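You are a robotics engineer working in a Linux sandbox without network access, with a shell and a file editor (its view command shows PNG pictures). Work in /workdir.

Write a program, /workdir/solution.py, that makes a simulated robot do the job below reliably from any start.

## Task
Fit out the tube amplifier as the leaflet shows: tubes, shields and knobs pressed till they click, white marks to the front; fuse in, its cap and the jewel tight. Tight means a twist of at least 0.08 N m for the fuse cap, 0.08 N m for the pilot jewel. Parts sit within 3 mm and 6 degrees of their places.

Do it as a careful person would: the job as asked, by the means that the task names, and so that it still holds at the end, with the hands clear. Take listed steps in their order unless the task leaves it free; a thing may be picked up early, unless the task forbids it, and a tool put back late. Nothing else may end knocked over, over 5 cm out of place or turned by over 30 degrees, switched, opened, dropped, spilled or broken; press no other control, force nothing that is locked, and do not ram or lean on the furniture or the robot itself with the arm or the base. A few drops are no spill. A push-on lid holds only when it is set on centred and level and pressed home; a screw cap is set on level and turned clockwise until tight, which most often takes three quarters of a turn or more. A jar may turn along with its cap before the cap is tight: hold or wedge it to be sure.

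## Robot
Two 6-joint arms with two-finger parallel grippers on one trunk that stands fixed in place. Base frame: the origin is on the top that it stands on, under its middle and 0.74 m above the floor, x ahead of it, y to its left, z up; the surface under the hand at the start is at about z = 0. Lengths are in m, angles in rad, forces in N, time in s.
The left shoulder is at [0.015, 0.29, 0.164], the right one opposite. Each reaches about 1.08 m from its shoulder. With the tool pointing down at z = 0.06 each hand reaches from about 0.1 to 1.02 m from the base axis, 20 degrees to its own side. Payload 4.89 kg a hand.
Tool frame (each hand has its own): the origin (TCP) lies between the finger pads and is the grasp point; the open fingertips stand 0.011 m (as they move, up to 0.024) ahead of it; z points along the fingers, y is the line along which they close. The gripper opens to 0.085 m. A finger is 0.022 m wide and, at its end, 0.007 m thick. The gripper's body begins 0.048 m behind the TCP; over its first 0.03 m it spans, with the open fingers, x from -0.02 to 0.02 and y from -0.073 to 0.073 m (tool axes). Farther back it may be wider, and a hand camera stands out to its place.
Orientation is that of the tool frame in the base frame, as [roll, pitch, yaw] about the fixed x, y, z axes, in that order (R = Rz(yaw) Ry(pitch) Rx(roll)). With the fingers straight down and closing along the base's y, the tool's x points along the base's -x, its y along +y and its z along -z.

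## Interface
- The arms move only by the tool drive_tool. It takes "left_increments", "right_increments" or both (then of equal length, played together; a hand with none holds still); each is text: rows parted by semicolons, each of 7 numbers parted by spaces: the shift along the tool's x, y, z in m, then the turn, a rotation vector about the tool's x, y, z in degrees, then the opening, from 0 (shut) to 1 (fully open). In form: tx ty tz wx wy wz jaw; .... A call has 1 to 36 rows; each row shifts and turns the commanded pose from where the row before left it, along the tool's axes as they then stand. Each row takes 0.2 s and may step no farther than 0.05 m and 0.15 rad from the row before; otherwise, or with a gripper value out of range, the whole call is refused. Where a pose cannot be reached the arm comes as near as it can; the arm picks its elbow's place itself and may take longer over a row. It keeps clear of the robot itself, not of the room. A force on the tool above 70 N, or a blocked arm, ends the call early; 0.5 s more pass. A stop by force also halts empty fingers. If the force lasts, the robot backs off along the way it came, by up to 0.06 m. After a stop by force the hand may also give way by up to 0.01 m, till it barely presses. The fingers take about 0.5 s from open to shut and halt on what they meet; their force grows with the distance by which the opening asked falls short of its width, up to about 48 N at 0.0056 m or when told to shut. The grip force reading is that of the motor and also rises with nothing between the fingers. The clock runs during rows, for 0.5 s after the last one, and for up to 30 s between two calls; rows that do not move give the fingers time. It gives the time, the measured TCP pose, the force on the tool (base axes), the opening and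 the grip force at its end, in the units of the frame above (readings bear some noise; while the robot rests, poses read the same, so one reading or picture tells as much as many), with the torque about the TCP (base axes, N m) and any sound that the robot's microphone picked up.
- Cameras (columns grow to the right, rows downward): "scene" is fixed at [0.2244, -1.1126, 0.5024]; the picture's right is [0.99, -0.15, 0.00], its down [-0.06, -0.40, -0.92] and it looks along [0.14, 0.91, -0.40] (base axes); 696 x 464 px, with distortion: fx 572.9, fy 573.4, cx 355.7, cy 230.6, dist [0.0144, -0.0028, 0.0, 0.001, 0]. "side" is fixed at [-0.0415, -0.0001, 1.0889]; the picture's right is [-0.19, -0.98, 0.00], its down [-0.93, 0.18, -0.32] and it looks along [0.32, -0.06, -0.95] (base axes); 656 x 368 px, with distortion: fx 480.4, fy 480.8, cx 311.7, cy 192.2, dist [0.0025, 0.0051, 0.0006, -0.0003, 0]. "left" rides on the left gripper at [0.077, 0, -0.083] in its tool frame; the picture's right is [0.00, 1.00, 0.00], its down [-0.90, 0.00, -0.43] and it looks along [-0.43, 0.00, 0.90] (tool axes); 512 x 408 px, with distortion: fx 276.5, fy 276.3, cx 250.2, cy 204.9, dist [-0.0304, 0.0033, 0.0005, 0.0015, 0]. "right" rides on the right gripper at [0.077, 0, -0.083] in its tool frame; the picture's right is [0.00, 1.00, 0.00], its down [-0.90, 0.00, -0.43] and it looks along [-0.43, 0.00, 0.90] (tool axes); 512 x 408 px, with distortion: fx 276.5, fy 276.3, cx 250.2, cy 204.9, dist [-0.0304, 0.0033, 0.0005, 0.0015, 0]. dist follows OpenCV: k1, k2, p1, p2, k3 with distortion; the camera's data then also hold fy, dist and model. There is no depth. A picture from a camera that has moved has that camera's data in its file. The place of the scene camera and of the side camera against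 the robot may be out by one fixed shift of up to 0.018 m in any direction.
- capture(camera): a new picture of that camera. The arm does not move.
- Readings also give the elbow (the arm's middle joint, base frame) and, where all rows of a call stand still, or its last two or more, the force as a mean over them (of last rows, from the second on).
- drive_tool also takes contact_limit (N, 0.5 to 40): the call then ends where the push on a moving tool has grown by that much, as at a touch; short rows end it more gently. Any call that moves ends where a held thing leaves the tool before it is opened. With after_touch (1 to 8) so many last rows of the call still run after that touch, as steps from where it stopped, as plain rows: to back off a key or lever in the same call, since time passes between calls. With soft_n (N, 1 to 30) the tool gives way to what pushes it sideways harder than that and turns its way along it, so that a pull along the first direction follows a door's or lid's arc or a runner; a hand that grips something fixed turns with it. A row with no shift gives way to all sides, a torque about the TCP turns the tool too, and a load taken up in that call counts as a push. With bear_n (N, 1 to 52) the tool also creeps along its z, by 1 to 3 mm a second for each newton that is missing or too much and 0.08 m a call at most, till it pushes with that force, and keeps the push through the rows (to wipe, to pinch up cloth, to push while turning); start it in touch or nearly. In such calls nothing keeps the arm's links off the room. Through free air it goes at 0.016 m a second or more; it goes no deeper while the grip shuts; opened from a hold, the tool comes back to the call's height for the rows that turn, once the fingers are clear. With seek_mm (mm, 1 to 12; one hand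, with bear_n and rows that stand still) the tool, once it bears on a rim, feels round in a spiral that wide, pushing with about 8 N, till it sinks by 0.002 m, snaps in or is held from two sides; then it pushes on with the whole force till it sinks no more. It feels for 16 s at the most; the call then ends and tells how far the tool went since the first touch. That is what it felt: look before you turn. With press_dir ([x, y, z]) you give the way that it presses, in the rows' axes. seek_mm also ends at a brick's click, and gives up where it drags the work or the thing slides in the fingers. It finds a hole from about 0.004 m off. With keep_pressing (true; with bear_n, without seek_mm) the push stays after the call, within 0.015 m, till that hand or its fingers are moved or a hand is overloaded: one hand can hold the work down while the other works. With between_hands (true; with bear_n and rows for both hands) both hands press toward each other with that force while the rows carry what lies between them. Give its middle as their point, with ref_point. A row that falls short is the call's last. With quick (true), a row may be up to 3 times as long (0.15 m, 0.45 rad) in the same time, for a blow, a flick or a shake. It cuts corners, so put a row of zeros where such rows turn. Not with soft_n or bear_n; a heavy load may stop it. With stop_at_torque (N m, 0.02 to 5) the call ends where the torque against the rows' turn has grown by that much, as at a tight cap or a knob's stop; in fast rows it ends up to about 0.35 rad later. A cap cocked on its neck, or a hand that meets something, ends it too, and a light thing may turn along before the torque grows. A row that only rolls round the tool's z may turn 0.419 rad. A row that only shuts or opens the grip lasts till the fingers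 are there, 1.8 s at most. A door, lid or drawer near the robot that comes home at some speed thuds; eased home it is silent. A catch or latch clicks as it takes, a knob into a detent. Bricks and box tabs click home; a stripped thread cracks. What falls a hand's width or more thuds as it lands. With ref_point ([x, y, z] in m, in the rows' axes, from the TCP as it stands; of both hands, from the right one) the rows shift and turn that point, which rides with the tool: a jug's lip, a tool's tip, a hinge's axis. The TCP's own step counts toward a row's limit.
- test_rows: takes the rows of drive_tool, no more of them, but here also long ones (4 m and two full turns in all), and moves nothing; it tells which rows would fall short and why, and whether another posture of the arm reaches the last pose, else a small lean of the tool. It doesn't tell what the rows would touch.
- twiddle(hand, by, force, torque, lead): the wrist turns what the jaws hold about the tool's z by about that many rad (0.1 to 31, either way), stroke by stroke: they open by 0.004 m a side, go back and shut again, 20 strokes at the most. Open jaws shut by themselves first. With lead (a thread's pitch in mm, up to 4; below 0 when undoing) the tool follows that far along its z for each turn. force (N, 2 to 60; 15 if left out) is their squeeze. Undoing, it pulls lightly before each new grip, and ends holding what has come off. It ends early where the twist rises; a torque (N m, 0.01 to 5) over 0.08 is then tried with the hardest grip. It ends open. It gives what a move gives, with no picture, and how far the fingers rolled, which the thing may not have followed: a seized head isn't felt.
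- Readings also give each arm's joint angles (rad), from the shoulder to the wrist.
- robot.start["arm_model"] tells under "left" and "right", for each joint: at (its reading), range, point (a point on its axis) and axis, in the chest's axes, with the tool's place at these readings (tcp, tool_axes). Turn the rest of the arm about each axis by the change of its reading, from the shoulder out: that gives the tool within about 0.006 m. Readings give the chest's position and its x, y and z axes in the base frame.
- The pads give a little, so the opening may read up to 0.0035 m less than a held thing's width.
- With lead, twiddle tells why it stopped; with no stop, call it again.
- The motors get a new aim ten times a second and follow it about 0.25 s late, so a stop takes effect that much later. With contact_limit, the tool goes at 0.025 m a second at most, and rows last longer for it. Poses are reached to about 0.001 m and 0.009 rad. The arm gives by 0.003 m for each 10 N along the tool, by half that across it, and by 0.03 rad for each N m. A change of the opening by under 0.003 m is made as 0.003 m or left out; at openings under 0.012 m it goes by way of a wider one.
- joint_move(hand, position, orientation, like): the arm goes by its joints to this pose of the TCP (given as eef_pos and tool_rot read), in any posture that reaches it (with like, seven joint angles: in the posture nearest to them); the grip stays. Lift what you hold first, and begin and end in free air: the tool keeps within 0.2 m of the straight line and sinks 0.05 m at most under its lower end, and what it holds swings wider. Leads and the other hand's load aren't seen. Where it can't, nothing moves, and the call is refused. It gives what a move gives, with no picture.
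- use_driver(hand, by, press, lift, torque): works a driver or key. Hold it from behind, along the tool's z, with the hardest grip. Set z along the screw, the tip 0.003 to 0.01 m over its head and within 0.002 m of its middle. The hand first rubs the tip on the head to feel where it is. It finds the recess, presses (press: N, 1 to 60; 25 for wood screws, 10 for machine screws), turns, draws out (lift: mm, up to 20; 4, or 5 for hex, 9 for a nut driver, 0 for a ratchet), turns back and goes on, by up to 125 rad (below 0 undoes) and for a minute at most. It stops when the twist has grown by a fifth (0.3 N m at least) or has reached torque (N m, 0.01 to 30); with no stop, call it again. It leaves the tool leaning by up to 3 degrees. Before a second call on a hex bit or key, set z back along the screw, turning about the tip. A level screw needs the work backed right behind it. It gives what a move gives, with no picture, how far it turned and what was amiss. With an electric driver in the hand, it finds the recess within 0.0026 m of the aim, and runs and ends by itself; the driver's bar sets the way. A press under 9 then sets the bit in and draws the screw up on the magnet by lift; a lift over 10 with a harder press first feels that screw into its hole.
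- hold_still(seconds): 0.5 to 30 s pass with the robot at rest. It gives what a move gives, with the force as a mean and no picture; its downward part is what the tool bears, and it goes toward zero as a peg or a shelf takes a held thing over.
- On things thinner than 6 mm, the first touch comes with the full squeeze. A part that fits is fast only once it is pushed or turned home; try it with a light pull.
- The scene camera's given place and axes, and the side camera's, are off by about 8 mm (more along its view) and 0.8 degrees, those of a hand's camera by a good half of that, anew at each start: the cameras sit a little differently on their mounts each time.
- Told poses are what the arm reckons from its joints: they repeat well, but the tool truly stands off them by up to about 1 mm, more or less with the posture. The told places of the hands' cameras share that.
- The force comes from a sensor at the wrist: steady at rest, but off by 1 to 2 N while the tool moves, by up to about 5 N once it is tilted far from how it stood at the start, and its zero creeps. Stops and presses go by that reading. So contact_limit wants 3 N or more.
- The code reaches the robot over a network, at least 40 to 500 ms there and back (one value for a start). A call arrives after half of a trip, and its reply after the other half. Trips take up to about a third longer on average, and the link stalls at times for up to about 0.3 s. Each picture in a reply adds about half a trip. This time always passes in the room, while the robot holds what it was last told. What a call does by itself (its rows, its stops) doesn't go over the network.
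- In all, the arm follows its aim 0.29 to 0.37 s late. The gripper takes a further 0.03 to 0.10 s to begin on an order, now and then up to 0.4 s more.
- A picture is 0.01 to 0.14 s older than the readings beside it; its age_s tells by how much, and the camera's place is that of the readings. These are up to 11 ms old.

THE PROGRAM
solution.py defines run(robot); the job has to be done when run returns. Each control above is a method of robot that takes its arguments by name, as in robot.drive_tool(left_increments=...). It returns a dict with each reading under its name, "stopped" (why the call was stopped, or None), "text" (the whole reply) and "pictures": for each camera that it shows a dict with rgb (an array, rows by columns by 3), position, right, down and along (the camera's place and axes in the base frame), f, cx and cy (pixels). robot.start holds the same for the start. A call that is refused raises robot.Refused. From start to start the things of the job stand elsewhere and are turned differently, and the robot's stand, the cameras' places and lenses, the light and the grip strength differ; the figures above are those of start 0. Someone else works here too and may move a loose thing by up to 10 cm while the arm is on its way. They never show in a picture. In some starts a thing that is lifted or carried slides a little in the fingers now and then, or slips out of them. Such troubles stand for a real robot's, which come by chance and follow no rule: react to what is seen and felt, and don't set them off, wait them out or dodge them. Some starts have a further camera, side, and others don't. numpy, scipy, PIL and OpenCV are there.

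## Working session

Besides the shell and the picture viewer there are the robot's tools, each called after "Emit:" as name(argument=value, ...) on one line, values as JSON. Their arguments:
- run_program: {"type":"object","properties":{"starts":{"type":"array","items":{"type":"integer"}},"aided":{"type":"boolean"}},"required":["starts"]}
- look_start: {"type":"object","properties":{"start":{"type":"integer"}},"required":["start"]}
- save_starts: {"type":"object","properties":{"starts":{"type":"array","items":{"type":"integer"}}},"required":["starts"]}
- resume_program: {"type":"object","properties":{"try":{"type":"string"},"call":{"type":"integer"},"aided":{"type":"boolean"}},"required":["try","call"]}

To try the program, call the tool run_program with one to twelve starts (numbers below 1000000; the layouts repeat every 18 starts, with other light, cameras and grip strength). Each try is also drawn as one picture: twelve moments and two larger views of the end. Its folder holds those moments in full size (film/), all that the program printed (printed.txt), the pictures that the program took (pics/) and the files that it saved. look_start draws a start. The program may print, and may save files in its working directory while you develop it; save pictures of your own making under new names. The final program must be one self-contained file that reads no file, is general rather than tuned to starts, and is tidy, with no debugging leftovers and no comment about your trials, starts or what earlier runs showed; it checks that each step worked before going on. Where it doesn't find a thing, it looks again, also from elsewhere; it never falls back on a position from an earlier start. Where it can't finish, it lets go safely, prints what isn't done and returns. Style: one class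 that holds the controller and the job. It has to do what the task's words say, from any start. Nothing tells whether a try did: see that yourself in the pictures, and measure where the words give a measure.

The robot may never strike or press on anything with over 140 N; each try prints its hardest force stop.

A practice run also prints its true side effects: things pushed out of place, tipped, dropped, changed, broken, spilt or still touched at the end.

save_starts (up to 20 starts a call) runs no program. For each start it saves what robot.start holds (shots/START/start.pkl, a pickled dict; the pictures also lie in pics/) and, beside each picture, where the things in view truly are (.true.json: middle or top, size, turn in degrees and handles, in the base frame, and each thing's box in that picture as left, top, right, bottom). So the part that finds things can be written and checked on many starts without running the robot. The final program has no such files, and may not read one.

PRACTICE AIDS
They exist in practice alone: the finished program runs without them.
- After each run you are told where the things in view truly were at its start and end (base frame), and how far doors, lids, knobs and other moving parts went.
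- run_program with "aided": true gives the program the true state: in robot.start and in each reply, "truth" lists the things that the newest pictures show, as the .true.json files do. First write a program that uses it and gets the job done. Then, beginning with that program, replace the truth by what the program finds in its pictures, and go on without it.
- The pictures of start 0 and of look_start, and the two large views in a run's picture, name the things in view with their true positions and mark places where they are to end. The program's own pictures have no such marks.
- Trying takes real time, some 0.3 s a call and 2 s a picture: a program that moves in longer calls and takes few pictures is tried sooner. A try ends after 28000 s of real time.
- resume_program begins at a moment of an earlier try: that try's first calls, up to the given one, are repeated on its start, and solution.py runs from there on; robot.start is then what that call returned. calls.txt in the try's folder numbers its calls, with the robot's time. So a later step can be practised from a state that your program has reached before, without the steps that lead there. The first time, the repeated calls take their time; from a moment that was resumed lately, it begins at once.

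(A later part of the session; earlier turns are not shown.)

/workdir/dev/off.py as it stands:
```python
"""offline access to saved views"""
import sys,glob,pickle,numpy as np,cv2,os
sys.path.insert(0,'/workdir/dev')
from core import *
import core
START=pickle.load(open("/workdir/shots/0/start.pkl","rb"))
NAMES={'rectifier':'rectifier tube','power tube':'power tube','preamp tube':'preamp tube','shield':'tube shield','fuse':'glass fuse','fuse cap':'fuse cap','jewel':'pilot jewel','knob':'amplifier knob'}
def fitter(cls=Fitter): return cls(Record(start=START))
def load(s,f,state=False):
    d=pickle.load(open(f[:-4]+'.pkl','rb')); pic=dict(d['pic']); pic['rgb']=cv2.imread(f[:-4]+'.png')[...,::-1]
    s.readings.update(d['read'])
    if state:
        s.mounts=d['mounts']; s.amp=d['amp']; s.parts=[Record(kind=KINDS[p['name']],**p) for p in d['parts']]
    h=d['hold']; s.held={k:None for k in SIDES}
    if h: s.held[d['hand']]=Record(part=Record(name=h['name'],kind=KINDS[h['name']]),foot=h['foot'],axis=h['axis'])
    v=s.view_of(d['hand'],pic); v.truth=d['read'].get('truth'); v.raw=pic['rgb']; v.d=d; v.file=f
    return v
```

Emit:
run_program(starts=[200,201,202,203,204,205,206,207,208,209,210,211])

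```text
start 200: the program ran to its end; ended at 1562 s after 1067 calls; force stops 0; side effects: none; picture: runs/038_start200/film.png
truly, at the start (base frame, m): rectifier tube middle [0.26, 0.255, 0.052], turned -40.0 degrees; power tube middle [0.39, 0.255, 0.06], turned -150.0 degrees; power tube middle [0.325, 0.255, 0.06], turned -65.0 degrees; preamp tube middle [0.39, 0.185, 0.04], turned -90.0 degrees; tube shield middle [0.424, -0.292, 0.027], turned 104.0 degrees; preamp tube middle [0.325, 0.185, 0.04], turned -90.0 degrees; tube shield middle [0.359, -0.275, 0.04], turned -90.0 degrees; preamp tube middle [0.26, 0.185, 0.04], turned -90.0 degrees; tube shield middle [0.293, -0.275, 0.04], turned -90.0 degrees; fuse cap middle [0.41, -0.38, 0.025], turned -124.0 degrees; pilot jewel middle [0.457, -0.344, 0.023], turned -69.0 degrees; amplifier knob middle [0.225, -0.275, 0.022], turned -55.0 degrees; amplifier knob middle [0.324, -0.368, 0.022], turned -68.0 degrees; amplifier knob middle [0.249, -0.35, 0.022], turned -20.0 degrees; amplifier knob middle [0.188, -0.35, 0.022], turned -110.0 degrees; amplifier leaflet middle [0.585, -0.44, 0.133], turned -90.0 degrees
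truly, at the end (base frame, m): glass fuse middle [0.303, 0.081, 0.09], turned -90.0 degrees; rectifier tube middle [0.367, 0.005, 0.105], turned -91.0 degrees; power tube middle [0.367, -0.107, 0.113], turned -89.0 degrees; power tube middle [0.367, -0.051, 0.113], turned -90.0 degrees; preamp tube middle [0.309, -0.107, 0.096], turned -123.0 degrees; tube shield middle [0.309, 0.005, 0.102], turned -45.0 degrees; preamp tube middle [0.309, -0.051, 0.096], turned -76.0 degrees; tube shield middle [0.309, -0.051, 0.102], turned -135.0 degrees; preamp tube middle [0.309, 0.005, 0.096], turned -90.0 degrees; tube shield middle [0.309, -0.107, 0.102], turned -105.0 degrees; fuse cap middle [0.303, 0.081, 0.098], turned -124.0 degrees; pilot jewel middle [0.302, -0.183, 0.08], turned -85.0 degrees; amplifier knob middle [0.251, -0.02, 0.079], turned -90.0 degrees; amplifier knob middle [0.251, -0.144, 0.079], turned -90.0 degrees; amplifier knob middle [0.251, -0.082, 0.079], turned -91.0 degrees; amplifier knob middle [0.251, 0.042, 0.079], turned -90.0 degrees
Looking again, since the fingers missed the knob.
The amplifier is fitted out.

start 201: the program ran to its end; ended at 1373 s after 890 calls; force stops 0; side effects: none; picture: runs/038_start201/film.png
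truly, at the start (base frame, m): rectifier tube middle [0.26, 0.305, 0.052], turned -40.0 degrees; power tube middle [0.39, 0.305, 0.06], turned -150.0 degrees; power tube middle [0.325, 0.305, 0.06], turned -65.0 degrees; preamp tube middle [0.39, 0.235, 0.04], turned -90.0 degrees; tube shield middle [0.425, -0.225, 0.04], turned -90.0 degrees; preamp tube middle [0.325, 0.235, 0.04], turned -90.0 degrees; tube shield middle [0.359, -0.225, 0.04], turned -90.0 degrees; preamp tube middle [0.26, 0.235, 0.04], turned -90.0 degrees; tube shield middle [0.293, -0.225, 0.04], turned -90.0 degrees; fuse cap middle [0.348, -0.372, 0.01], turned 176.0 degrees; pilot jewel middle [0.444, -0.295, 0.023], turned 40.0 degrees; amplifier knob middle [0.218, -0.241, 0.022], turned 81.0 degrees; amplifier knob middle [0.304, -0.318, 0.022], turned -37.0 degrees; amplifier knob middle [0.249, -0.3, 0.022], turned -20.0 degrees; amplifier knob middle [0.188, -0.3, 0.022], turned -110.0 degrees; amplifier leaflet middle [0.59, -0.365, 0.133], turned -90.0 degrees
truly, at the end (base frame, m): glass fuse middle [0.302, 0.133, 0.09], turned -90.0 degrees; rectifier tube middle [0.366, 0.057, 0.105], turned -91.0 degrees; power tube middle [0.366, -0.055, 0.113], turned -89.0 degrees; power tube middle [0.366, 0.001, 0.113], turned -90.0 degrees; preamp tube middle [0.308, -0.055, 0.096], turned -123.0 degrees; tube shield middle [0.308, 0.057, 0.102], turned -90.0 degrees; preamp tube middle [0.308, 0.001, 0.096], turned -76.0 degrees; tube shield middle [0.308, 0.001, 0.102], turned -135.0 degrees; preamp tube middle [0.308, 0.057, 0.096], turned -90.0 degrees; tube shield middle [0.308, -0.055, 0.102], turned -91.0 degrees; fuse cap middle [0.302, 0.133, 0.098], turned 12.0 degrees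; pilot jewel middle [0.302, -0.131, 0.08], turned 17.0 degrees; amplifier knob middle [0.25, 0.032, 0.079], turned -90.0 degrees; amplifier knob middle [0.25, -0.092, 0.079], turned -89.0 degrees; amplifier knob middle [0.25, -0.03, 0.079], turned -92.0 degrees; amplifier knob middle [0.25, 0.094, 0.079], turned -89.0 degrees
The amplifier is fitted out.

start 202: the program ran to its end; ended at 1745 s after 877 calls; force stops 0; side effects: none; picture: runs/038_start202/film.png
truly, at the start (base frame, m): rectifier tube middle [0.31, 0.255, 0.052], turned -40.0 degrees; power tube middle [0.44, 0.255, 0.06], turned -150.0 degrees; power tube middle [0.375, 0.255, 0.06], turned -65.0 degrees; preamp tube middle [0.44, 0.185, 0.04], turned -90.0 degrees; tube shield middle [0.475, -0.275, 0.04], turned -90.0 degrees; preamp tube middle [0.375, 0.185, 0.04], turned -90.0 degrees; tube shield middle [0.409, -0.275, 0.04], turned -90.0 degrees; preamp tube middle [0.31, 0.185, 0.04], turned -90.0 degrees; tube shield middle [0.343, -0.275, 0.04], turned -90.0 degrees; fuse cap middle [0.504, -0.389, 0.025], turned -123.0 degrees; pilot jewel middle [0.38, -0.394, 0.023], turned -1.0 degrees; amplifier knob middle [0.275, -0.275, 0.022], turned -55.0 degrees; amplifier knob middle [0.36, -0.35, 0.022], turned -140.0 degrees; amplifier knob middle [0.299, -0.35, 0.022], turned -20.0 degrees; amplifier knob middle [0.238, -0.35, 0.022], turned -110.0 degrees; tube amplifier chassis middle [0.36, -0.05, 0.07], turned -90.0 degrees
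truly, at the end (base frame, m): glass fuse middle [0.353, 0.08, 0.09], turned -90.0 degrees; rectifier tube middle [0.417, 0.004, 0.105], turned -91.0 degrees; power tube middle [0.417, -0.108, 0.113], turned -90.0 degrees; power tube middle [0.417, -0.052, 0.113], turned -90.0 degrees; preamp tube middle [0.359, -0.108, 0.096], turned -120.0 degrees; tube shield middle [0.359, 0.004, 0.102], turned -90.0 degrees; preamp tube middle [0.359, -0.052, 0.096], turned -79.0 degrees; tube shield middle [0.359, -0.052, 0.102], turned -135.0 degrees; preamp tube middle [0.359, 0.004, 0.096], turned -101.0 degrees; tube shield middle [0.359, -0.108, 0.102], turned -88.0 degrees; fuse cap middle [0.353, 0.08, 0.098], turned -122.0 degrees; pilot jewel middle [0.353, -0.184, 0.08], turned 32.0 degrees; amplifier knob middle [0.301, -0.021, 0.079], turned -91.0 degrees; amplifier knob middle [0.301, -0.145, 0.079], turned -89.0 degrees; amplifier knob middle [0.301, -0.083, 0.079], turned -90.0 degrees; amplifier knob middle [0.301, 0.041, 0.079], turned -89.0 degrees
The amplifier is fitted out.

start 203: the program ran to its end; ended at 2181 s after 1089 calls; force stops 0; side effects: none; picture: runs/038_start203/film.png
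truly, at the start (base frame, m): rectifier tube middle [0.26, 0.305, 0.052], turned -40.0 degrees; power tube middle [0.39, 0.305, 0.06], turned -150.0 degrees; power tube middle [0.325, 0.305, 0.06], turned -65.0 degrees; preamp tube middle [0.39, 0.235, 0.04], turned -90.0 degrees; tube shield middle [0.425, -0.225, 0.04], turned -90.0 degrees; preamp tube middle [0.325, 0.235, 0.04], turned -90.0 degrees; tube shield middle [0.359, -0.225, 0.04], turned -90.0 degrees; preamp tube middle [0.26, 0.235, 0.04], turned -90.0 degrees; tube shield middle [0.293, -0.225, 0.04], turned -90.0 degrees; fuse cap middle [0.443, -0.348, 0.025], turned 88.0 degrees; pilot jewel middle [0.369, -0.282, 0.023], turned -64.0 degrees; amplifier knob middle [0.212, -0.211, 0.022], turned -52.0 degrees; amplifier knob middle [0.31, -0.3, 0.022], turned -140.0 degrees; amplifier knob middle [0.249, -0.3, 0.022], turned -20.0 degrees; amplifier knob middle [0.188, -0.3, 0.022], turned -110.0 degrees; amplifier leaflet middle [0.585, -0.39, 0.133], turned -90.0 degrees
truly, at the end (base frame, m): glass fuse middle [0.303, 0.132, 0.09], turned -104.0 degrees; rectifier tube middle [0.366, 0.056, 0.105], turned -91.0 degrees; power tube middle [0.366, -0.056, 0.113], turned -90.0 degrees; power tube middle [0.366, 0.0, 0.113], turned -91.0 degrees; preamp tube middle [0.308, -0.056, 0.096], turned -120.0 degrees; tube shield middle [0.308, 0.056, 0.102], turned -90.0 degrees; preamp tube middle [0.308, 0.0, 0.096], turned -73.0 degrees; tube shield middle [0.308, 0.0, 0.102], turned -136.0 degrees; preamp tube middle [0.308, 0.056, 0.096], turned -90.0 degrees; tube shield middle [0.308, -0.056, 0.102], turned -90.0 degrees; fuse cap middle [0.302, 0.132, 0.098], turned 88.0 degrees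; pilot jewel middle [0.369, -0.282, 0.023], turned -64.0 degrees; amplifier knob middle [0.212, -0.211, 0.022], turned -52.0 degrees; amplifier knob middle [0.31, -0.3, 0.022], turned -140.0 degrees; amplifier knob middle [0.249, -0.3, 0.022], turned -20.0 degrees; amplifier knob middle [0.188, -0.3, 0.022], turned -110.0 degrees
Looking again, since the power tube would not go in.
Looking again, since no jewel was found.
Looking again, since no jewel was found.
Looking again, since no jewel was found.
Looking again, since no jewel was found.
Looking again, since no jewel was found.
Looking again, since no jewel was found.
Gave up, since no jewel was found. Not fitted: 1 x jewel, 4 x knob.

start 204: the program ran to its end; ended at 1598 s after 956 calls; force stops 0; side effects: none; picture: runs/038_start204/film.png
truly, at the start (base frame, m): rectifier tube middle [0.26, 0.355, 0.052], turned -40.0 degrees; power tube middle [0.39, 0.355, 0.06], turned -150.0 degrees; power tube middle [0.325, 0.355, 0.06], turned -65.0 degrees; preamp tube middle [0.39, 0.285, 0.04], turned -90.0 degrees; tube shield middle [0.425, -0.175, 0.04], turned -90.0 degrees; preamp tube middle [0.325, 0.285, 0.04], turned -90.0 degrees; tube shield middle [0.359, -0.175, 0.04], turned -90.0 degrees; preamp tube middle [0.26, 0.285, 0.04], turned -90.0 degrees; tube shield middle [0.312, -0.182, 0.027], turned 0.0 degrees; fuse cap middle [0.352, -0.225, 0.025], turned -91.0 degrees; pilot jewel middle [0.408, -0.334, 0.011], turned 180.0 degrees; amplifier knob middle [0.225, -0.175, 0.022], turned -55.0 degrees; amplifier knob middle [0.31, -0.25, 0.022], turned -140.0 degrees; amplifier knob middle [0.249, -0.25, 0.022], turned -20.0 degrees; amplifier knob middle [0.188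, -0.263, 0.022], turned -64.0 degrees; amplifier leaflet middle [0.585, -0.34, 0.133], turned -90.0 degrees
truly, at the end (base frame, m): glass fuse middle [0.303, 0.182, 0.09], turned -50.0 degrees; rectifier tube middle [0.367, 0.106, 0.105], turned -89.0 degrees; power tube middle [0.367, -0.006, 0.113], turned -90.0 degrees; power tube middle [0.367, 0.05, 0.113], turned -90.0 degrees; preamp tube middle [0.309, -0.006, 0.096], turned -121.0 degrees; tube shield middle [0.309, 0.106, 0.102], turned -88.0 degrees; preamp tube middle [0.309, 0.05, 0.096], turned -75.0 degrees; tube shield middle [0.309, 0.05, 0.102], turned -135.0 degrees; preamp tube middle [0.309, 0.106, 0.096], turned -90.0 degrees; tube shield middle [0.309, -0.006, 0.102], turned -43.0 degrees; fuse cap middle [0.303, 0.182, 0.098], turned -91.0 degrees; pilot jewel middle [0.303, -0.082, 0.08], turned 172.0 degrees; amplifier knob middle [0.251, 0.081, 0.079], turned -90.0 degrees; amplifier knob middle [0.251, -0.043, 0.079], turned -89.0 degrees; amplifier knob middle [0.251, 0.019, 0.079], turned -90.0 degrees; amplifier knob middle [0.251, 0.143, 0.079], turned -91.0 degrees
The amplifier is fitted out.

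start 205: the program ran to its end; ended at 1469 s after 908 calls; force stops 0; side effects: none; picture: runs/038_start205/film.png
truly, at the start (base frame, m): rectifier tube middle [0.26, 0.305, 0.052], turned -40.0 degrees; power tube middle [0.39, 0.305, 0.06], turned -150.0 degrees; power tube middle [0.325, 0.305, 0.06], turned -65.0 degrees; preamp tube middle [0.39, 0.235, 0.04], turned -90.0 degrees; tube shield middle [0.425, -0.225, 0.04], turned -90.0 degrees; preamp tube middle [0.325, 0.235, 0.04], turned -90.0 degrees; tube shield middle [0.359, -0.225, 0.04], turned -90.0 degrees; preamp tube middle [0.26, 0.235, 0.04], turned -90.0 degrees; tube shield middle [0.293, -0.225, 0.04], turned -90.0 degrees; fuse cap middle [0.367, -0.3, 0.025], turned -90.0 degrees; pilot jewel middle [0.329, -0.348, 0.023], turned -111.0 degrees; amplifier knob middle [0.225, -0.225, 0.022], turned -55.0 degrees; amplifier knob middle [0.31, -0.3, 0.022], turned -140.0 degrees; amplifier knob middle [0.249, -0.3, 0.022], turned -20.0 degrees; amplifier knob middle [0.188, -0.3, 0.022], turned -110.0 degrees; amplifier leaflet middle [0.592, -0.424, 0.133], turned -89.0 degrees
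truly, at the end (base frame, m): glass fuse middle [0.303, 0.132, 0.09], turned -90.0 degrees; rectifier tube middle [0.367, 0.056, 0.105], turned -89.0 degrees; power tube middle [0.367, -0.056, 0.113], turned -91.0 degrees; power tube middle [0.367, 0.0, 0.113], turned -90.0 degrees; preamp tube middle [0.309, -0.056, 0.096], turned -120.0 degrees; tube shield middle [0.309, 0.056, 0.102], turned -88.0 degrees; preamp tube middle [0.309, 0.0, 0.096], turned -75.0 degrees; tube shield middle [0.309, 0.0, 0.102], turned -135.0 degrees; preamp tube middle [0.309, 0.056, 0.096], turned -90.0 degrees; tube shield middle [0.309, -0.056, 0.102], turned -87.0 degrees; fuse cap middle [0.303, 0.132, 0.098], turned -90.0 degrees; pilot jewel middle [0.303, -0.132, 0.08], turned -93.0 degrees; amplifier knob middle [0.251, 0.031, 0.079], turned -90.0 degrees; amplifier knob middle [0.251, -0.093, 0.079], turned -90.0 degrees; amplifier knob middle [0.251, -0.031, 0.079], turned -90.0 degrees; amplifier knob middle [0.251, 0.093, 0.079], turned -89.0 degrees
Looking again, since the shield is no longer where it was seen.
The amplifier is fitted out.

start 206: the program ran to its end; ended at 1325 s after 872 calls; force stops 0; side effects: none; picture: runs/038_start206/film.png
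truly, at the start (base frame, m): rectifier tube middle [0.31, 0.255, 0.052], turned -40.0 degrees; power tube middle [0.44, 0.255, 0.06], turned -150.0 degrees; power tube middle [0.375, 0.255, 0.06], turned -65.0 degrees; preamp tube middle [0.44, 0.185, 0.04], turned -90.0 degrees; tube shield middle [0.475, -0.275, 0.04], turned -90.0 degrees; preamp tube middle [0.375, 0.185, 0.04], turned -90.0 degrees; tube shield middle [0.409, -0.275, 0.04], turned -90.0 degrees; preamp tube middle [0.31, 0.185, 0.04], turned -90.0 degrees; tube shield middle [0.343, -0.275, 0.04], turned -90.0 degrees; fuse cap middle [0.363, -0.395, 0.025], turned 18.0 degrees; pilot jewel middle [0.403, -0.459, 0.01], turned 3.0 degrees; amplifier knob middle [0.267, -0.256, 0.022], turned 29.0 degrees; amplifier knob middle [0.36, -0.35, 0.022], turned -140.0 degrees; amplifier knob middle [0.299, -0.35, 0.022], turned -20.0 degrees; amplifier knob middle [0.236, -0.362, 0.022], turned -38.0 degrees; amplifier leaflet middle [0.644, -0.458, 0.133], turned -90.0 degrees
truly, at the end (base frame, m): glass fuse middle [0.353, 0.083, 0.09], turned -90.0 degrees; rectifier tube middle [0.417, 0.007, 0.105], turned -90.0 degrees; power tube middle [0.417, -0.105, 0.113], turned -89.0 degrees; power tube middle [0.417, -0.049, 0.113], turned -90.0 degrees; preamp tube middle [0.359, -0.105, 0.096], turned -120.0 degrees; tube shield middle [0.359, 0.007, 0.102], turned -91.0 degrees; preamp tube middle [0.359, -0.049, 0.096], turned -75.0 degrees; tube shield middle [0.359, -0.049, 0.102], turned -136.0 degrees; preamp tube middle [0.359, 0.007, 0.096], turned -74.0 degrees; tube shield middle [0.359, -0.105, 0.102], turned -89.0 degrees; fuse cap middle [0.353, 0.083, 0.098], turned 77.0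 degrees; pilot jewel middle [0.353, -0.181, 0.08], turned -19.0 degrees; amplifier knob middle [0.301, -0.018, 0.079], turned -88.0 degrees; amplifier knob middle [0.301, -0.142, 0.079], turned -88.0 degrees; amplifier knob middle [0.301, -0.08, 0.079], turned -89.0 degrees; amplifier knob middle [0.301, 0.044, 0.079], turned -89.0 degrees
The amplifier is fitted out.

start 207: the program ran to its end; ended at 1532 s after 990 calls; force stops 0; side effects: none; picture: runs/038_start207/film.png
truly, at the start (base frame, m): rectifier tube middle [0.26, 0.305, 0.052], turned -40.0 degrees; power tube middle [0.39, 0.305, 0.06], turned -150.0 degrees; power tube middle [0.325, 0.305, 0.06], turned -65.0 degrees; preamp tube middle [0.39, 0.235, 0.04], turned -90.0 degrees; tube shield middle [0.425, -0.225, 0.04], turned -90.0 degrees; preamp tube middle [0.325, 0.235, 0.04], turned -90.0 degrees; tube shield middle [0.359, -0.225, 0.04], turned -90.0 degrees; preamp tube middle [0.26, 0.235, 0.04], turned -90.0 degrees; tube shield middle [0.301, -0.232, 0.027], turned -42.0 degrees; fuse cap middle [0.414, -0.265, 0.025], turned -179.0 degrees; pilot jewel middle [0.377, -0.394, 0.011], turned 31.0 degrees; amplifier knob middle [0.225, -0.225, 0.022], turned -55.0 degrees; amplifier knob middle [0.31, -0.3, 0.022], turned -140.0 degrees; amplifier knob middle [0.249, -0.3, 0.022], turned -20.0 degrees; amplifier knob middle [0.188, -0.3, 0.022], turned -110.0 degrees; amplifier leaflet middle [0.585, -0.39, 0.133], turned -90.0 degrees
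truly, at the end (base frame, m): glass fuse middle [0.303, 0.132, 0.09], turned -90.0 degrees; rectifier tube middle [0.367, 0.057, 0.105], turned -91.0 degrees; power tube middle [0.367, -0.055, 0.113], turned -90.0 degrees; power tube middle [0.367, 0.001, 0.113], turned -90.0 degrees; preamp tube middle [0.309, -0.055, 0.096], turned -121.0 degrees; tube shield middle [0.309, 0.057, 0.102], turned -89.0 degrees; preamp tube middle [0.309, 0.001, 0.096], turned -75.0 degrees; tube shield middle [0.309, 0.001, 0.102], turned -135.0 degrees; preamp tube middle [0.309, 0.057, 0.096], turned -90.0 degrees; tube shield middle [0.309, -0.055, 0.102], turned -163.0 degrees; fuse cap middle [0.303, 0.133, 0.098], turned -179.0 degrees; pilot jewel middle [0.302, -0.131, 0.08], turned -72.0 degrees; amplifier knob middle [0.251, 0.032, 0.079], turned -89.0 degrees; amplifier knob middle [0.251, -0.092, 0.079], turned -91.0 degrees; amplifier knob middle [0.251, -0.03, 0.079], turned -89.0 degrees; amplifier knob middle [0.251, 0.094, 0.079], turned -91.0 degrees
The amplifier is fitted out.

start 208: the program ran to its end; ended at 1421 s after 944 calls; force stops 0; side effects: none; picture: runs/038_start208/film.png
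truly, at the start (base frame, m): glass fuse middle [0.195, 0.285, 0.028], turned -90.0 degrees; rectifier tube middle [0.26, 0.355, 0.052], turned -40.0 degrees; power tube middle [0.39, 0.355, 0.06], turned -150.0 degrees; power tube middle [0.325, 0.355, 0.06], turned -65.0 degrees; preamp tube middle [0.39, 0.285, 0.04], turned -90.0 degrees; tube shield middle [0.425, -0.175, 0.04], turned -90.0 degrees; preamp tube middle [0.325, 0.285, 0.04], turned -90.0 degrees; tube shield middle [0.359, -0.175, 0.04], turned -90.0 degrees; preamp tube middle [0.26, 0.285, 0.04], turned -90.0 degrees; tube shield middle [0.293, -0.175, 0.04], turned -90.0 degrees; fuse cap middle [0.422, -0.325, 0.01], turned -4.0 degrees; pilot jewel middle [0.414, -0.228, 0.023], turned -72.0 degrees; amplifier knob middle [0.21, -0.166, 0.022], turned 95.0 degrees; amplifier knob middle [0.326, -0.241, 0.022], turned 68.0 degrees; amplifier knob middle [0.249, -0.25, 0.022], turned -20.0 degrees; amplifier knob middle [0.188, -0.25, 0.022], turned -110.0 degrees
truly, at the end (base frame, m): glass fuse middle [0.303, 0.182, 0.09], turned -60.0 degrees; rectifier tube middle [0.367, 0.105, 0.105], turned -90.0 degrees; power tube middle [0.367, -0.007, 0.113], turned -91.0 degrees; power tube middle [0.367, 0.049, 0.113], turned -90.0 degrees; preamp tube middle [0.309, -0.007, 0.096], turned -120.0 degrees; tube shield middle [0.309, 0.105, 0.102], turned -91.0 degrees; preamp tube middle [0.309, 0.049, 0.096], turned -77.0 degrees; tube shield middle [0.309, 0.049, 0.102], turned -135.0 degrees; preamp tube middle [0.309, 0.105, 0.096], turned -90.0 degrees; tube shield middle [0.309, -0.007, 0.102], turned -88.0 degrees; fuse cap middle [0.303, 0.181, 0.098], turned -80.0 degrees;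 pilot jewel middle [0.303, -0.083, 0.08], turned -72.0 degrees; amplifier knob middle [0.251, 0.08, 0.079], turned -91.0 degrees; amplifier knob middle [0.251, -0.044, 0.079], turned -91.0 degrees; amplifier knob middle [0.251, 0.018, 0.079], turned -90.0 degrees; amplifier knob middle [0.251, 0.142, 0.079], turned -91.0 degrees
The amplifier is fitted out.

start 209: the program ran to its end; ended at 1548 s after 938 calls; force stops 0; side effects: none; picture: runs/038_start209/film.png
truly, at the start (base frame, m): rectifier tube middle [0.26, 0.305, 0.052], turned -40.0 degrees; power tube middle [0.39, 0.305, 0.06], turned -150.0 degrees; power tube middle [0.325, 0.305, 0.06], turned -65.0 degrees; preamp tube middle [0.39, 0.235, 0.04], turned -90.0 degrees; tube shield middle [0.425, -0.225, 0.04], turned -90.0 degrees; preamp tube middle [0.325, 0.235, 0.04], turned -90.0 degrees; tube shield middle [0.359, -0.225, 0.04], turned -90.0 degrees; preamp tube middle [0.26, 0.235, 0.04], turned -90.0 degrees; tube shield middle [0.293, -0.225, 0.04], turned -90.0 degrees; fuse cap middle [0.453, -0.338, 0.025], turned 100.0 degrees; pilot jewel middle [0.398, -0.415, 0.01], turned -5.0 degrees; amplifier knob middle [0.24, -0.22, 0.022], turned 13.0 degrees; amplifier knob middle [0.31, -0.3, 0.022], turned -140.0 degrees; amplifier knob middle [0.249, -0.3, 0.022], turned -20.0 degrees; amplifier knob middle [0.188, -0.3, 0.022], turned -110.0 degrees; amplifier leaflet middle [0.585, -0.39, 0.133], turned -90.0 degrees
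truly, at the end (base frame, m): glass fuse middle [0.303, 0.131, 0.09], turned -91.0 degrees; rectifier tube middle [0.367, 0.055, 0.105], turned -90.0 degrees; power tube middle [0.367, -0.057, 0.113], turned -90.0 degrees; power tube middle [0.367, -0.001, 0.113], turned -90.0 degrees; preamp tube middle [0.309, -0.057, 0.096], turned -121.0 degrees; tube shield middle [0.309, 0.055, 0.102], turned -90.0 degrees; preamp tube middle [0.309, -0.001, 0.096], turned -75.0 degrees; tube shield middle [0.309, -0.001, 0.102], turned -135.0 degrees; preamp tube middle [0.309, 0.055, 0.096], turned -90.0 degrees; tube shield middle [0.309, -0.057, 0.102], turned -90.0 degrees; fuse cap middle [0.303, 0.131, 0.098], turned 101.0 degrees; pilot jewel middle [0.303, -0.133, 0.08], turned 72.0 degrees; amplifier knob middle [0.251, 0.03, 0.079], turned -91.0 degrees; amplifier knob middle [0.251, -0.094, 0.079], turned -91.0 degrees; amplifier knob middle [0.251, -0.032, 0.079], turned -90.0 degrees; amplifier knob middle [0.251, 0.092, 0.079], turned -91.0 degrees
Looking again, since the fingers missed the knob.
The amplifier is fitted out.

start 210: the program ran to its end; ended at 1436 s after 931 calls; force stops 0; side effects: none; picture: runs/038_start210/film.png
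truly, at the start (base frame, m): glass fuse middle [0.245, 0.335, 0.028], turned -90.0 degrees; rectifier tube middle [0.31, 0.405, 0.052], turned -40.0 degrees; power tube middle [0.44, 0.405, 0.06], turned -150.0 degrees; power tube middle [0.375, 0.405, 0.06], turned -65.0 degrees; preamp tube middle [0.44, 0.335, 0.04], turned -90.0 degrees; tube shield middle [0.492, -0.144, 0.027], turned 73.0 degrees; preamp tube middle [0.375, 0.335, 0.04], turned -90.0 degrees; tube shield middle [0.409, -0.125, 0.04], turned -90.0 degrees; preamp tube middle [0.31, 0.335, 0.04], turned -90.0 degrees; tube shield middle [0.343, -0.125, 0.04], turned -90.0 degrees; fuse cap middle [0.512, -0.233, 0.025], turned 124.0 degrees; pilot jewel middle [0.44, -0.306, 0.01], turned 168.0 degrees; amplifier knob middle [0.275, -0.125, 0.022], turned -55.0 degrees; amplifier knob middle [0.374, -0.191, 0.022], turned -111.0 degrees; amplifier knob middle [0.299, -0.2, 0.022], turned -20.0 degrees; amplifier knob middle [0.238, -0.2, 0.022], turned -110.0 degrees
truly, at the end (base frame, m): glass fuse middle [0.352, 0.234, 0.09], turned -97.0 degrees; rectifier tube middle [0.416, 0.157, 0.105], turned -91.0 degrees; power tube middle [0.416, 0.045, 0.113], turned -90.0 degrees; power tube middle [0.416, 0.101, 0.113], turned -90.0 degrees; preamp tube middle [0.358, 0.046, 0.096], turned -120.0 degrees; tube shield middle [0.358, 0.158, 0.102], turned -15.0 degrees; preamp tube middle [0.358, 0.102, 0.096], turned -76.0 degrees; tube shield middle [0.358, 0.102, 0.102], turned -135.0 degrees; preamp tube middle [0.358, 0.158, 0.096], turned -90.0 degrees; tube shield middle [0.358, 0.046, 0.102], turned -89.0 degrees; fuse cap middle [0.352, 0.234, 0.098], turned 124.0 degrees; pilot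 jewel middle [0.352, -0.03, 0.08], turned 24.0 degrees; amplifier knob middle [0.3, 0.133, 0.079], turned -91.0 degrees; amplifier knob middle [0.3, 0.009, 0.079], turned -89.0 degrees; amplifier knob middle [0.3, 0.071, 0.079], turned -91.0 degrees; amplifier knob middle [0.3, 0.195, 0.079], turned -88.0 degrees
Looking again, since the shield is no longer where it was seen.
The amplifier is fitted out.

start 211: the program ran to its end; ended at 1607 s after 937 calls; force stops 0; side effects: none; picture: runs/038_start211/film.png
truly, at the start (base frame, m): rectifier tube middle [0.26, 0.205, 0.052], turned -40.0 degrees; power tube middle [0.39, 0.205, 0.06], turned -150.0 degrees; power tube middle [0.325, 0.205, 0.06], turned -65.0 degrees; preamp tube middle [0.39, 0.135, 0.04], turned -90.0 degrees; tube shield middle [0.425, -0.325, 0.04], turned -90.0 degrees; preamp tube middle [0.325, 0.135, 0.04], turned -90.0 degrees; tube shield middle [0.37, -0.342, 0.027], turned -66.0 degrees; preamp tube middle [0.26, 0.135, 0.04], turned -90.0 degrees; tube shield middle [0.293, -0.325, 0.04], turned -90.0 degrees; fuse cap middle [0.332, -0.479, 0.01], turned 174.0 degrees; pilot jewel middle [0.465, -0.384, 0.023], turned 93.0 degrees; amplifier knob middle [0.244, -0.339, 0.022], turned -59.0 degrees; amplifier knob middle [0.31, -0.4, 0.022], turned -140.0 degrees; amplifier knob middle [0.249, -0.4, 0.022], turned -20.0 degrees; amplifier knob middle [0.188, -0.4, 0.022], turned -110.0 degrees; amplifier leaflet middle [0.585, -0.49, 0.133], turned -90.0 degrees
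truly, at the end (base frame, m): glass fuse middle [0.303, 0.031, 0.09], turned -90.0 degrees; rectifier tube middle [0.367, -0.045, 0.105], turned -90.0 degrees; power tube middle [0.367, -0.157, 0.113], turned -89.0 degrees; power tube middle [0.367, -0.101, 0.113], turned -90.0 degrees; preamp tube middle [0.309, -0.157, 0.096], turned -120.0 degrees; tube shield middle [0.309, -0.045, 0.102], turned -89.0 degrees; preamp tube middle [0.309, -0.101, 0.096], turned -76.0 degrees; tube shield middle [0.309, -0.101, 0.102], turned 169.0 degrees; preamp tube middle [0.309, -0.045, 0.096], turned -90.0 degrees; tube shield middle [0.309, -0.157, 0.102], turned -90.0 degrees; fuse cap middle [0.303, 0.031, 0.098], turned -35.0 degrees; pilot jewel middle [0.303, -0.233, 0.08], turned 93.0 degrees; amplifier knob middle [0.251, -0.07, 0.079], turned -89.0 degrees; amplifier knob middle [0.251, -0.194, 0.079], turned -89.0 degrees; amplifier knob middle [0.251, -0.132, 0.079], turned -89.0 degrees; amplifier knob middle [0.251, -0.008, 0.079], turned -89.0 degrees
The amplifier is fitted out.
```

```bash
cd /workdir/runs/038_start203; ls | head; ls pics | wc -l; ls pics | head -8; grep -n capture calls.txt | awk '{print $1,$2,$3,$4,$5,$6}' | sed -n 1,200p | tr '\n' ';' | cut -c1-3000; cat /workdir/dev/vw.py; cat /workdir/dev/t2.py; cat /workdir/dev/t1.py
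```

```text
calls.txt
film
film.png
pics
printed.txt
solution.py
464
000_left.json
000_left.png
000_right.json
000_right.png
000_scene.json
000_scene.png
000_side.json
000_side.png
5:5 8.4 s capture  ;8:8 13.7 s capture  ;11:11 17.6 s capture  ;14:14 21.6 s capture  ;17:17 25.7 s capture  ;20:20 30.6 s capture  ;23:23 36.1 s capture  ;26:26 42.4 s capture  ;29:29 47.7 s capture  ;32:32 53.2 s capture  ;37:37 57.4 s capture  ;48:48 75.2 s capture  ;56:56 86.9 s capture  ;70:70 105.7 s capture  ;81:81 119.8 s capture  ;84:84 123.7 s capture  ;89:89 127.6 s capture  ;100:100 144.9 s capture  ;110:110 176.5 s capture  ;124:124 196.3 s capture  ;135:135 210.3 s capture  ;138:138 214.5 s capture  ;141:141 216.8 s capture  ;144:144 220.6 s capture  ;147:147 226.4 s capture  ;152:152 230.1 s capture  ;163:163 247.7 s capture  ;189:189 353.0 s capture  ;192:192 358.2 s capture  ;195:195 364.3 s capture  ;198:198 369.0 s capture  ;201:201 371.3 s capture  ;204:204 373.8 s capture  ;209:209 377.6 s capture  ;220:220 395.1 s capture  ;228:228 406.9 s capture  ;242:242 425.9 s capture  ;254:254 441.9 s capture  ;259:259 446.8 s capture  ;270:270 462.6 s capture  ;287:287 485.6 s capture  ;298:298 502.0 s capture  ;317:317 534.0 s capture  ;328:328 550.7 s capture  ;345:345 582.6 s capture  ;348:348 586.5 s capture  ;351:351 590.6 s capture  ;354:354 594.7 s capture  ;357:357 599.2 s capture  ;360:360 605.3 s capture  ;363:363 610.0 s capture  ;366:366 624.8 s capture  ;369:369 630.0 s capture  ;372:372 637.5 s capture  ;375:375 644.4 s capture  ;378:378 676.0 s capture  ;381:381 680.0 s capture  ;384:384 685.4 s capture  ;387:387 689.8 s capture  ;390:390 693.8 s capture  ;393:393 699.3 s capture  ;396:396 704.7 s capture  ;399:399 710.2 s capture  ;402:402 714.6 s capture  ;405:405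 718.7 s capture  ;408:408 724.1 s capture  ;411:411 728.3 s capture  ;414:414 732.5 s capture  ;417:417 738.5 s capture  ;420:420 745.3 s capture  ;423:423 750.5 s capture  ;426:426 757.5 s capture  ;431:431 793.7 s capture  ;442:442 809.8 s capture  ;462:462 844.6 s capture  ;473:473 860.9 s capture  ;493:493 897.0 s capture  ;504:504 913.7 s capture  ;525:525 952.2 s capture  ;536:536 967.5 s capture  ;546:546 987.6 s capture  ;549:549 992.1 s capture  ;554:554 998.1 s capture  ;566:566 1017.4 s capture  ;635:635 1181.8 s capture  ;638:638 1187.7 s capture  ;641:641 1192.1 s capture  ;644:644 1198.6 s capture  ;647:647 1203.4 s capture  ;650:650 1210.7 s capture  ;653:653 1217.5 s capture  ;656:656 1228.7 s capture  ;659:659 1232.6 s capture  ;662:662 1237.9 s capture  ;665:665 1242.2 s capture  ;668:668 1246.1 s capture  ;671:671 1251.4 s capture  ;674:674 1256.7 s capture  ;677:677 1262.0 s capture  ;680:680 1266.3 s capture  ;683:683 1270.2 s capture  ;686:686 1275.5 s capture  ;689:689 1279.5 s capture  ;692:692 1283.6 s capture  ;695:695 1289.2 s capture  ;698:698 1296.1 s capture  ;701:701 1301.1 s capture  ;704:704 1308.0 s capture  ;709:709 1344.9 s capture  ;712:712 1350.8 s capture  ;715:715 1355.3 s capture  ;718:718 1362.6 s capture  ;721:721 1367.5 s capture  ;724:724 1374.9 s capture  ;727:727 1381.5 s capture  ;730:730 1393.1 s capture  ;733
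"""vw.py cols scale run:n ... : saved views, upright"""
from crops import *
ims=[]
for a in sys.argv[3:]:
    run,n=a.split(':'); f=glob.glob('/workdir/runs/%s/v%03d_*.png'%(run.replace('/','_start'),int(n)))[0]
    im=cv2.resize(cv2.imread(f)[::-1,::-1],None,fx=float(sys.argv[2]),fy=float(sys.argv[2])); cv2.putText(im,a+os.path.basename(f)[4:-4],(3,12),0,.45,(255,255,0)); ims.append(im)
sheet(ims,int(sys.argv[1]))
"""t2.py run:from-to[:kinds] ...: detection on saved views against the truth"""
from crops import *
from multiprocessing import Pool
INV={v:k for k,v in NAMES.items()}
def d(p): return '%s%s%.2f'%(p.name[:3],'^v-'[0 if p.axis[2]>.5 else 1 if p.axis[2]<-.5 else 2],p.score)
def one(a):
    run,r,*kinds=a.split(':'); lo,hi=map(int,r.split('-')); s=fitter()
    vs=[load(s,glob.glob('../runs/%s/v%03d_*.png'%(run.replace('/','_start'),n))[0],True) for n in range(lo,hi+1)]
    s.parts=[p for p in s.parts if getattr(p,'place',None)]
    R=[n for n in KINDS if s.hand_for(n)==vs[0].hand and (not kinds or n[:3] in kinds[0])]
    T={}
    for v in vs:
        for t in v.truth or []:
            if INV.get(t['name']) in R: T={k:x for k,x in T.items() if np.hypot(k[0]-t['centre'][0],k[1]-t['centre'][1])>.018}; T[tuple(t['centre'][:2])]=t
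    F=s.detect_racked(vs,R)+s.detect(vs,R); used=set(); out=[a]
    for t in sorted(T.values(),key=lambda t:t['name']):
        rel=(np.array(t['centre'])-s.on_amp([0,0,0]))@spin(s.amp[2])
        near=sorted([(i,p) for i,p in enumerate(F) if np.linalg.norm(s.middle(p)[:2]-t['centre'][:2])<.022],key=lambda x:-x[1].score); used|={i for i,p in near}
        out.append('  %s T%d %s: %s'%(INV[t['name']],t['tilt'],(rel*1000).round().astype(int),' '.join(d(p)+'/%.0f'%(1000*np.linalg.norm(s.middle(p)[:2]-t['centre'][:2])) for i,p in near[:3])))
    other=sorted([p for i,p in enumerate(F) if i not in used],key=lambda p:-p.score)
    return '\n'.join(out)+'\n  | '+' '.join(d(p)+str(((s.middle(p)-s.on_amp([0,0,0]))[:2]*1000).astype(int)) for p in other[:4])
if __name__=='__main__':
    for line in Pool(2).imap(one,sys.argv[1:]): print(line)
"""t1.py pattern...: right-hand survey detection on saved views"""
from crops import *
import time
from multiprocessing import Pool
INV={v:k for k,v in NAMES.items()}
R=['shield','knob','fuse cap','jewel']
def d(p): return '%s%s%.2f'%(p.name[0],'^v-'[0 if p.axis[2]>.5 else 1 if p.axis[2]<-.5 else 2],p.score)
def first_survey(s,run):
    vs=[]; last=None
    for f in sorted(glob.glob(run+'/v*survey.png')):
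        n=int(os.path.basename(f)[1:4])
        if pickle.load(open(f[:-4]+'.pkl','rb'))['hand']!='right': continue
        if last is not None and n!=last+1: break
        vs.append(load(s,f,True)); last=n
        if len(vs)==8: break
    return vs
def one(run):
    s=fitter(); vs=first_survey(s,run); s.parts=[p for p in s.parts if getattr(p,'place',None)]
    if not vs: return ''
    T={}
    for v in vs:
        for t in v.truth or []:
            if INV.get(t['name']) in R: T={k:x for k,x in T.items() if np.hypot(k[0]-t['centre'][0],k[1]-t['centre'][1])>.018}; T[tuple(t['centre'][:2])]=t
    F=s.detect(vs,R); used=set(); out=[]
    for t in sorted(T.values(),key=lambda t:t['name']):
        near=sorted([(i,p) for i,p in enumerate(F) if np.linalg.norm(s.middle(p)[:2]-t['centre'][:2])<.025],key=lambda x:-x[1].score); used|={i for i,p in near}
        if not near: out.append('MISS '+t['name']); continue
        p=near[0][1]; ok=p.name==INV[t['name']] and abs(np.degrees(np.arccos(p.axis[2]))-t['tilt'])<(30 if p.name=='jewel' else 30) 
        alt=[q for i,q in near if q.name!=p.name or abs(q.axis[2]-p.axis[2])>.5]
        err=np.linalg.norm(s.middle(p)[:2]-t['centre'][:2])*1000
        out.append(('' if ok else 'WRONG[%s T%d]'%(INV[t['name']],t['tilt']))+d(p)+('/%.1f'%err if err>2.5 else '')+('('+d(alt[0])+')' if alt and alt[0].score>p.score-.15 else ''))
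    other=sorted([p for i,p in enumerate(F) if i not in used],key=lambda p:-p.score)
    return '%s n%d %s | %s'%(run[8:].replace('_start',':'),len(vs),' '.join(out),' '.join(d(p) for p in other[:2]))
if __name__=='__main__':
    runs=[r for a in sys.argv[1:] for r in sorted(glob.glob('../runs/'+a))]
    for line in Pool(2).imap(one,runs): print(line)
```

```bash
cd /workdir/runs/038_start203; ls pics | sed -n '9,14p;120,140p' | tr '\n' ' '; cat /workdir/dev/crops.py; cat pics/$(ls pics | grep json | sed -n 55p)
```

```text
006_left.json 006_left.png 010_left.json 010_left.png 013_left.json 013_left.png 1123_right.png 1126_right.json 1126_right.png 1129_right.json 1129_right.png 1132_right.json 1132_right.png 1135_right.json 1135_right.png 1138_right.json 1138_right.png 1141_right.json 1141_right.png 1144_right.json 1144_right.png 1148_right.json 1148_right.png 121_left.json 121_left.png 134_left.json 134_left.png from off import *
def near_truth(s,v,name):
    ts=[t for t in v.truth if t['name']==NAMES[name]]
    if not ts: return None
    return min(ts,key=lambda t:np.linalg.norm(s.project(v,np.array(t['centre']))-v.middle))
TAGS={k.replace(' ',''):k for k in NAMES}
def tagname(f):
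    t=os.path.basename(f)[5:-4]; return TAGS[t.rstrip('L')]
def crop(im,c,r,z):
    M=np.array([[-1/z,0,c[0]+r],[0,-1/z,c[1]+r]]); return cv2.warpAffine(im,M,(round(2*r*z),)*2,flags=cv2.INTER_CUBIC|cv2.WARP_INVERSE_MAP)
def sheet(ims,cols,out='/tmp/m.png'):
    while len(ims)%cols: ims.append(ims[0]*0)
    cv2.imwrite(out,np.vstack([np.hstack(ims[i:i+cols]) for i in range(0,len(ims),cols)]))
if __name__=='__main__':
    r=int(sys.argv[1]); z=float(sys.argv[2]); cols=int(sys.argv[3]); ims=[]; s=fitter()
    for f in filter(os.path.exists,sys.argv[4:]):
        v=load(s,f,True); t=near_truth(s,v,tagname(f)); c=v.middle if t is None else s.project(v,np.array(t['centre']))
        im=crop((255*(v.raw[...,::-1]/255)**0.7).astype(np.uint8),c,r,z); d=s.eye(v)[0]-(t['centre'] if t else 0)
        cv2.putText(im,'%s %s y%d T%d'%(f.split('start')[1][:2],os.path.basename(f)[1:4],wrap(t['yaw']-bearing(d)),t['tilt']) if t else '-',(2,11),0,0.4,(0,255,255)); ims.append(im)
    sheet(ims,cols)
{"position": [0.489, -0.0991, 0.352], "right": [-0.0141, 0.9999, -0.003], "down": [0.9999, 0.0141, 0.0093], "along": [0.0093, -0.0029, -1.0], "f": 276.5, "cx": 250.2, "cy": 204.9, "fy": 276.3, "dist": [-0.0304, 0.0033, 0.0005, 0.0015, 0], "model": "radial", "age_s": 0.089}
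```

```bash
cd /workdir/runs/038_start203; rm -f /tmp/m.png; python - <<'EOF'
import glob,cv2,numpy as np,os
fs=sorted(glob.glob('pics/*_right.png'),key=lambda f:int(os.path.basename(f).split('_')[0]))
ims=[]
for f in fs[1:13]:
    im=cv2.resize(cv2.imread(f)[::-1,::-1],None,fx=.75,fy=.75); cv2.putText(im,os.path.basename(f),(3,12),0,.45,(255,255,0)); ims.append(im)
cv2.imwrite('/tmp/m.png',np.vstack([np.hstack(ims[i:i+4]) for i in range(0,12,4)]))
EOF
cat /workdir/dev/off.py
```

```text
"""offline access to saved views"""
import sys,glob,pickle,numpy as np,cv2,os
sys.path.insert(0,'/workdir/dev')
from core import *
import core
START=pickle.load(open("/workdir/shots/0/start.pkl","rb"))
NAMES={'rectifier':'rectifier tube','power tube':'power tube','preamp tube':'preamp tube','shield':'tube shield','fuse':'glass fuse','fuse cap':'fuse cap','jewel':'pilot jewel','knob':'amplifier knob'}
def fitter(cls=Fitter): return cls(Record(start=START))
def load(s,f,state=False):
    d=pickle.load(open(f[:-4]+'.pkl','rb')); pic=dict(d['pic']); pic['rgb']=cv2.imread(f[:-4]+'.png')[...,::-1]
    s.readings.update(d['read'])
    if state:
        s.mounts=d['mounts']; s.amp=d['amp']; s.parts=[Record(kind=KINDS[p['name']],**p) for p in d['parts']]
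    h=d['hold']; s.held={k:None for k in SIDES}
    if h: s.held[d['hand']]=Record(part=Record(name=h['name'],kind=KINDS[h['name']]),foot=h['foot'],axis=h['axis'])
    v=s.view_of(d['hand'],pic); v.truth=d['read'].get('truth'); v.raw=pic['rgb']; v.d=d; v.file=f
    return v
```

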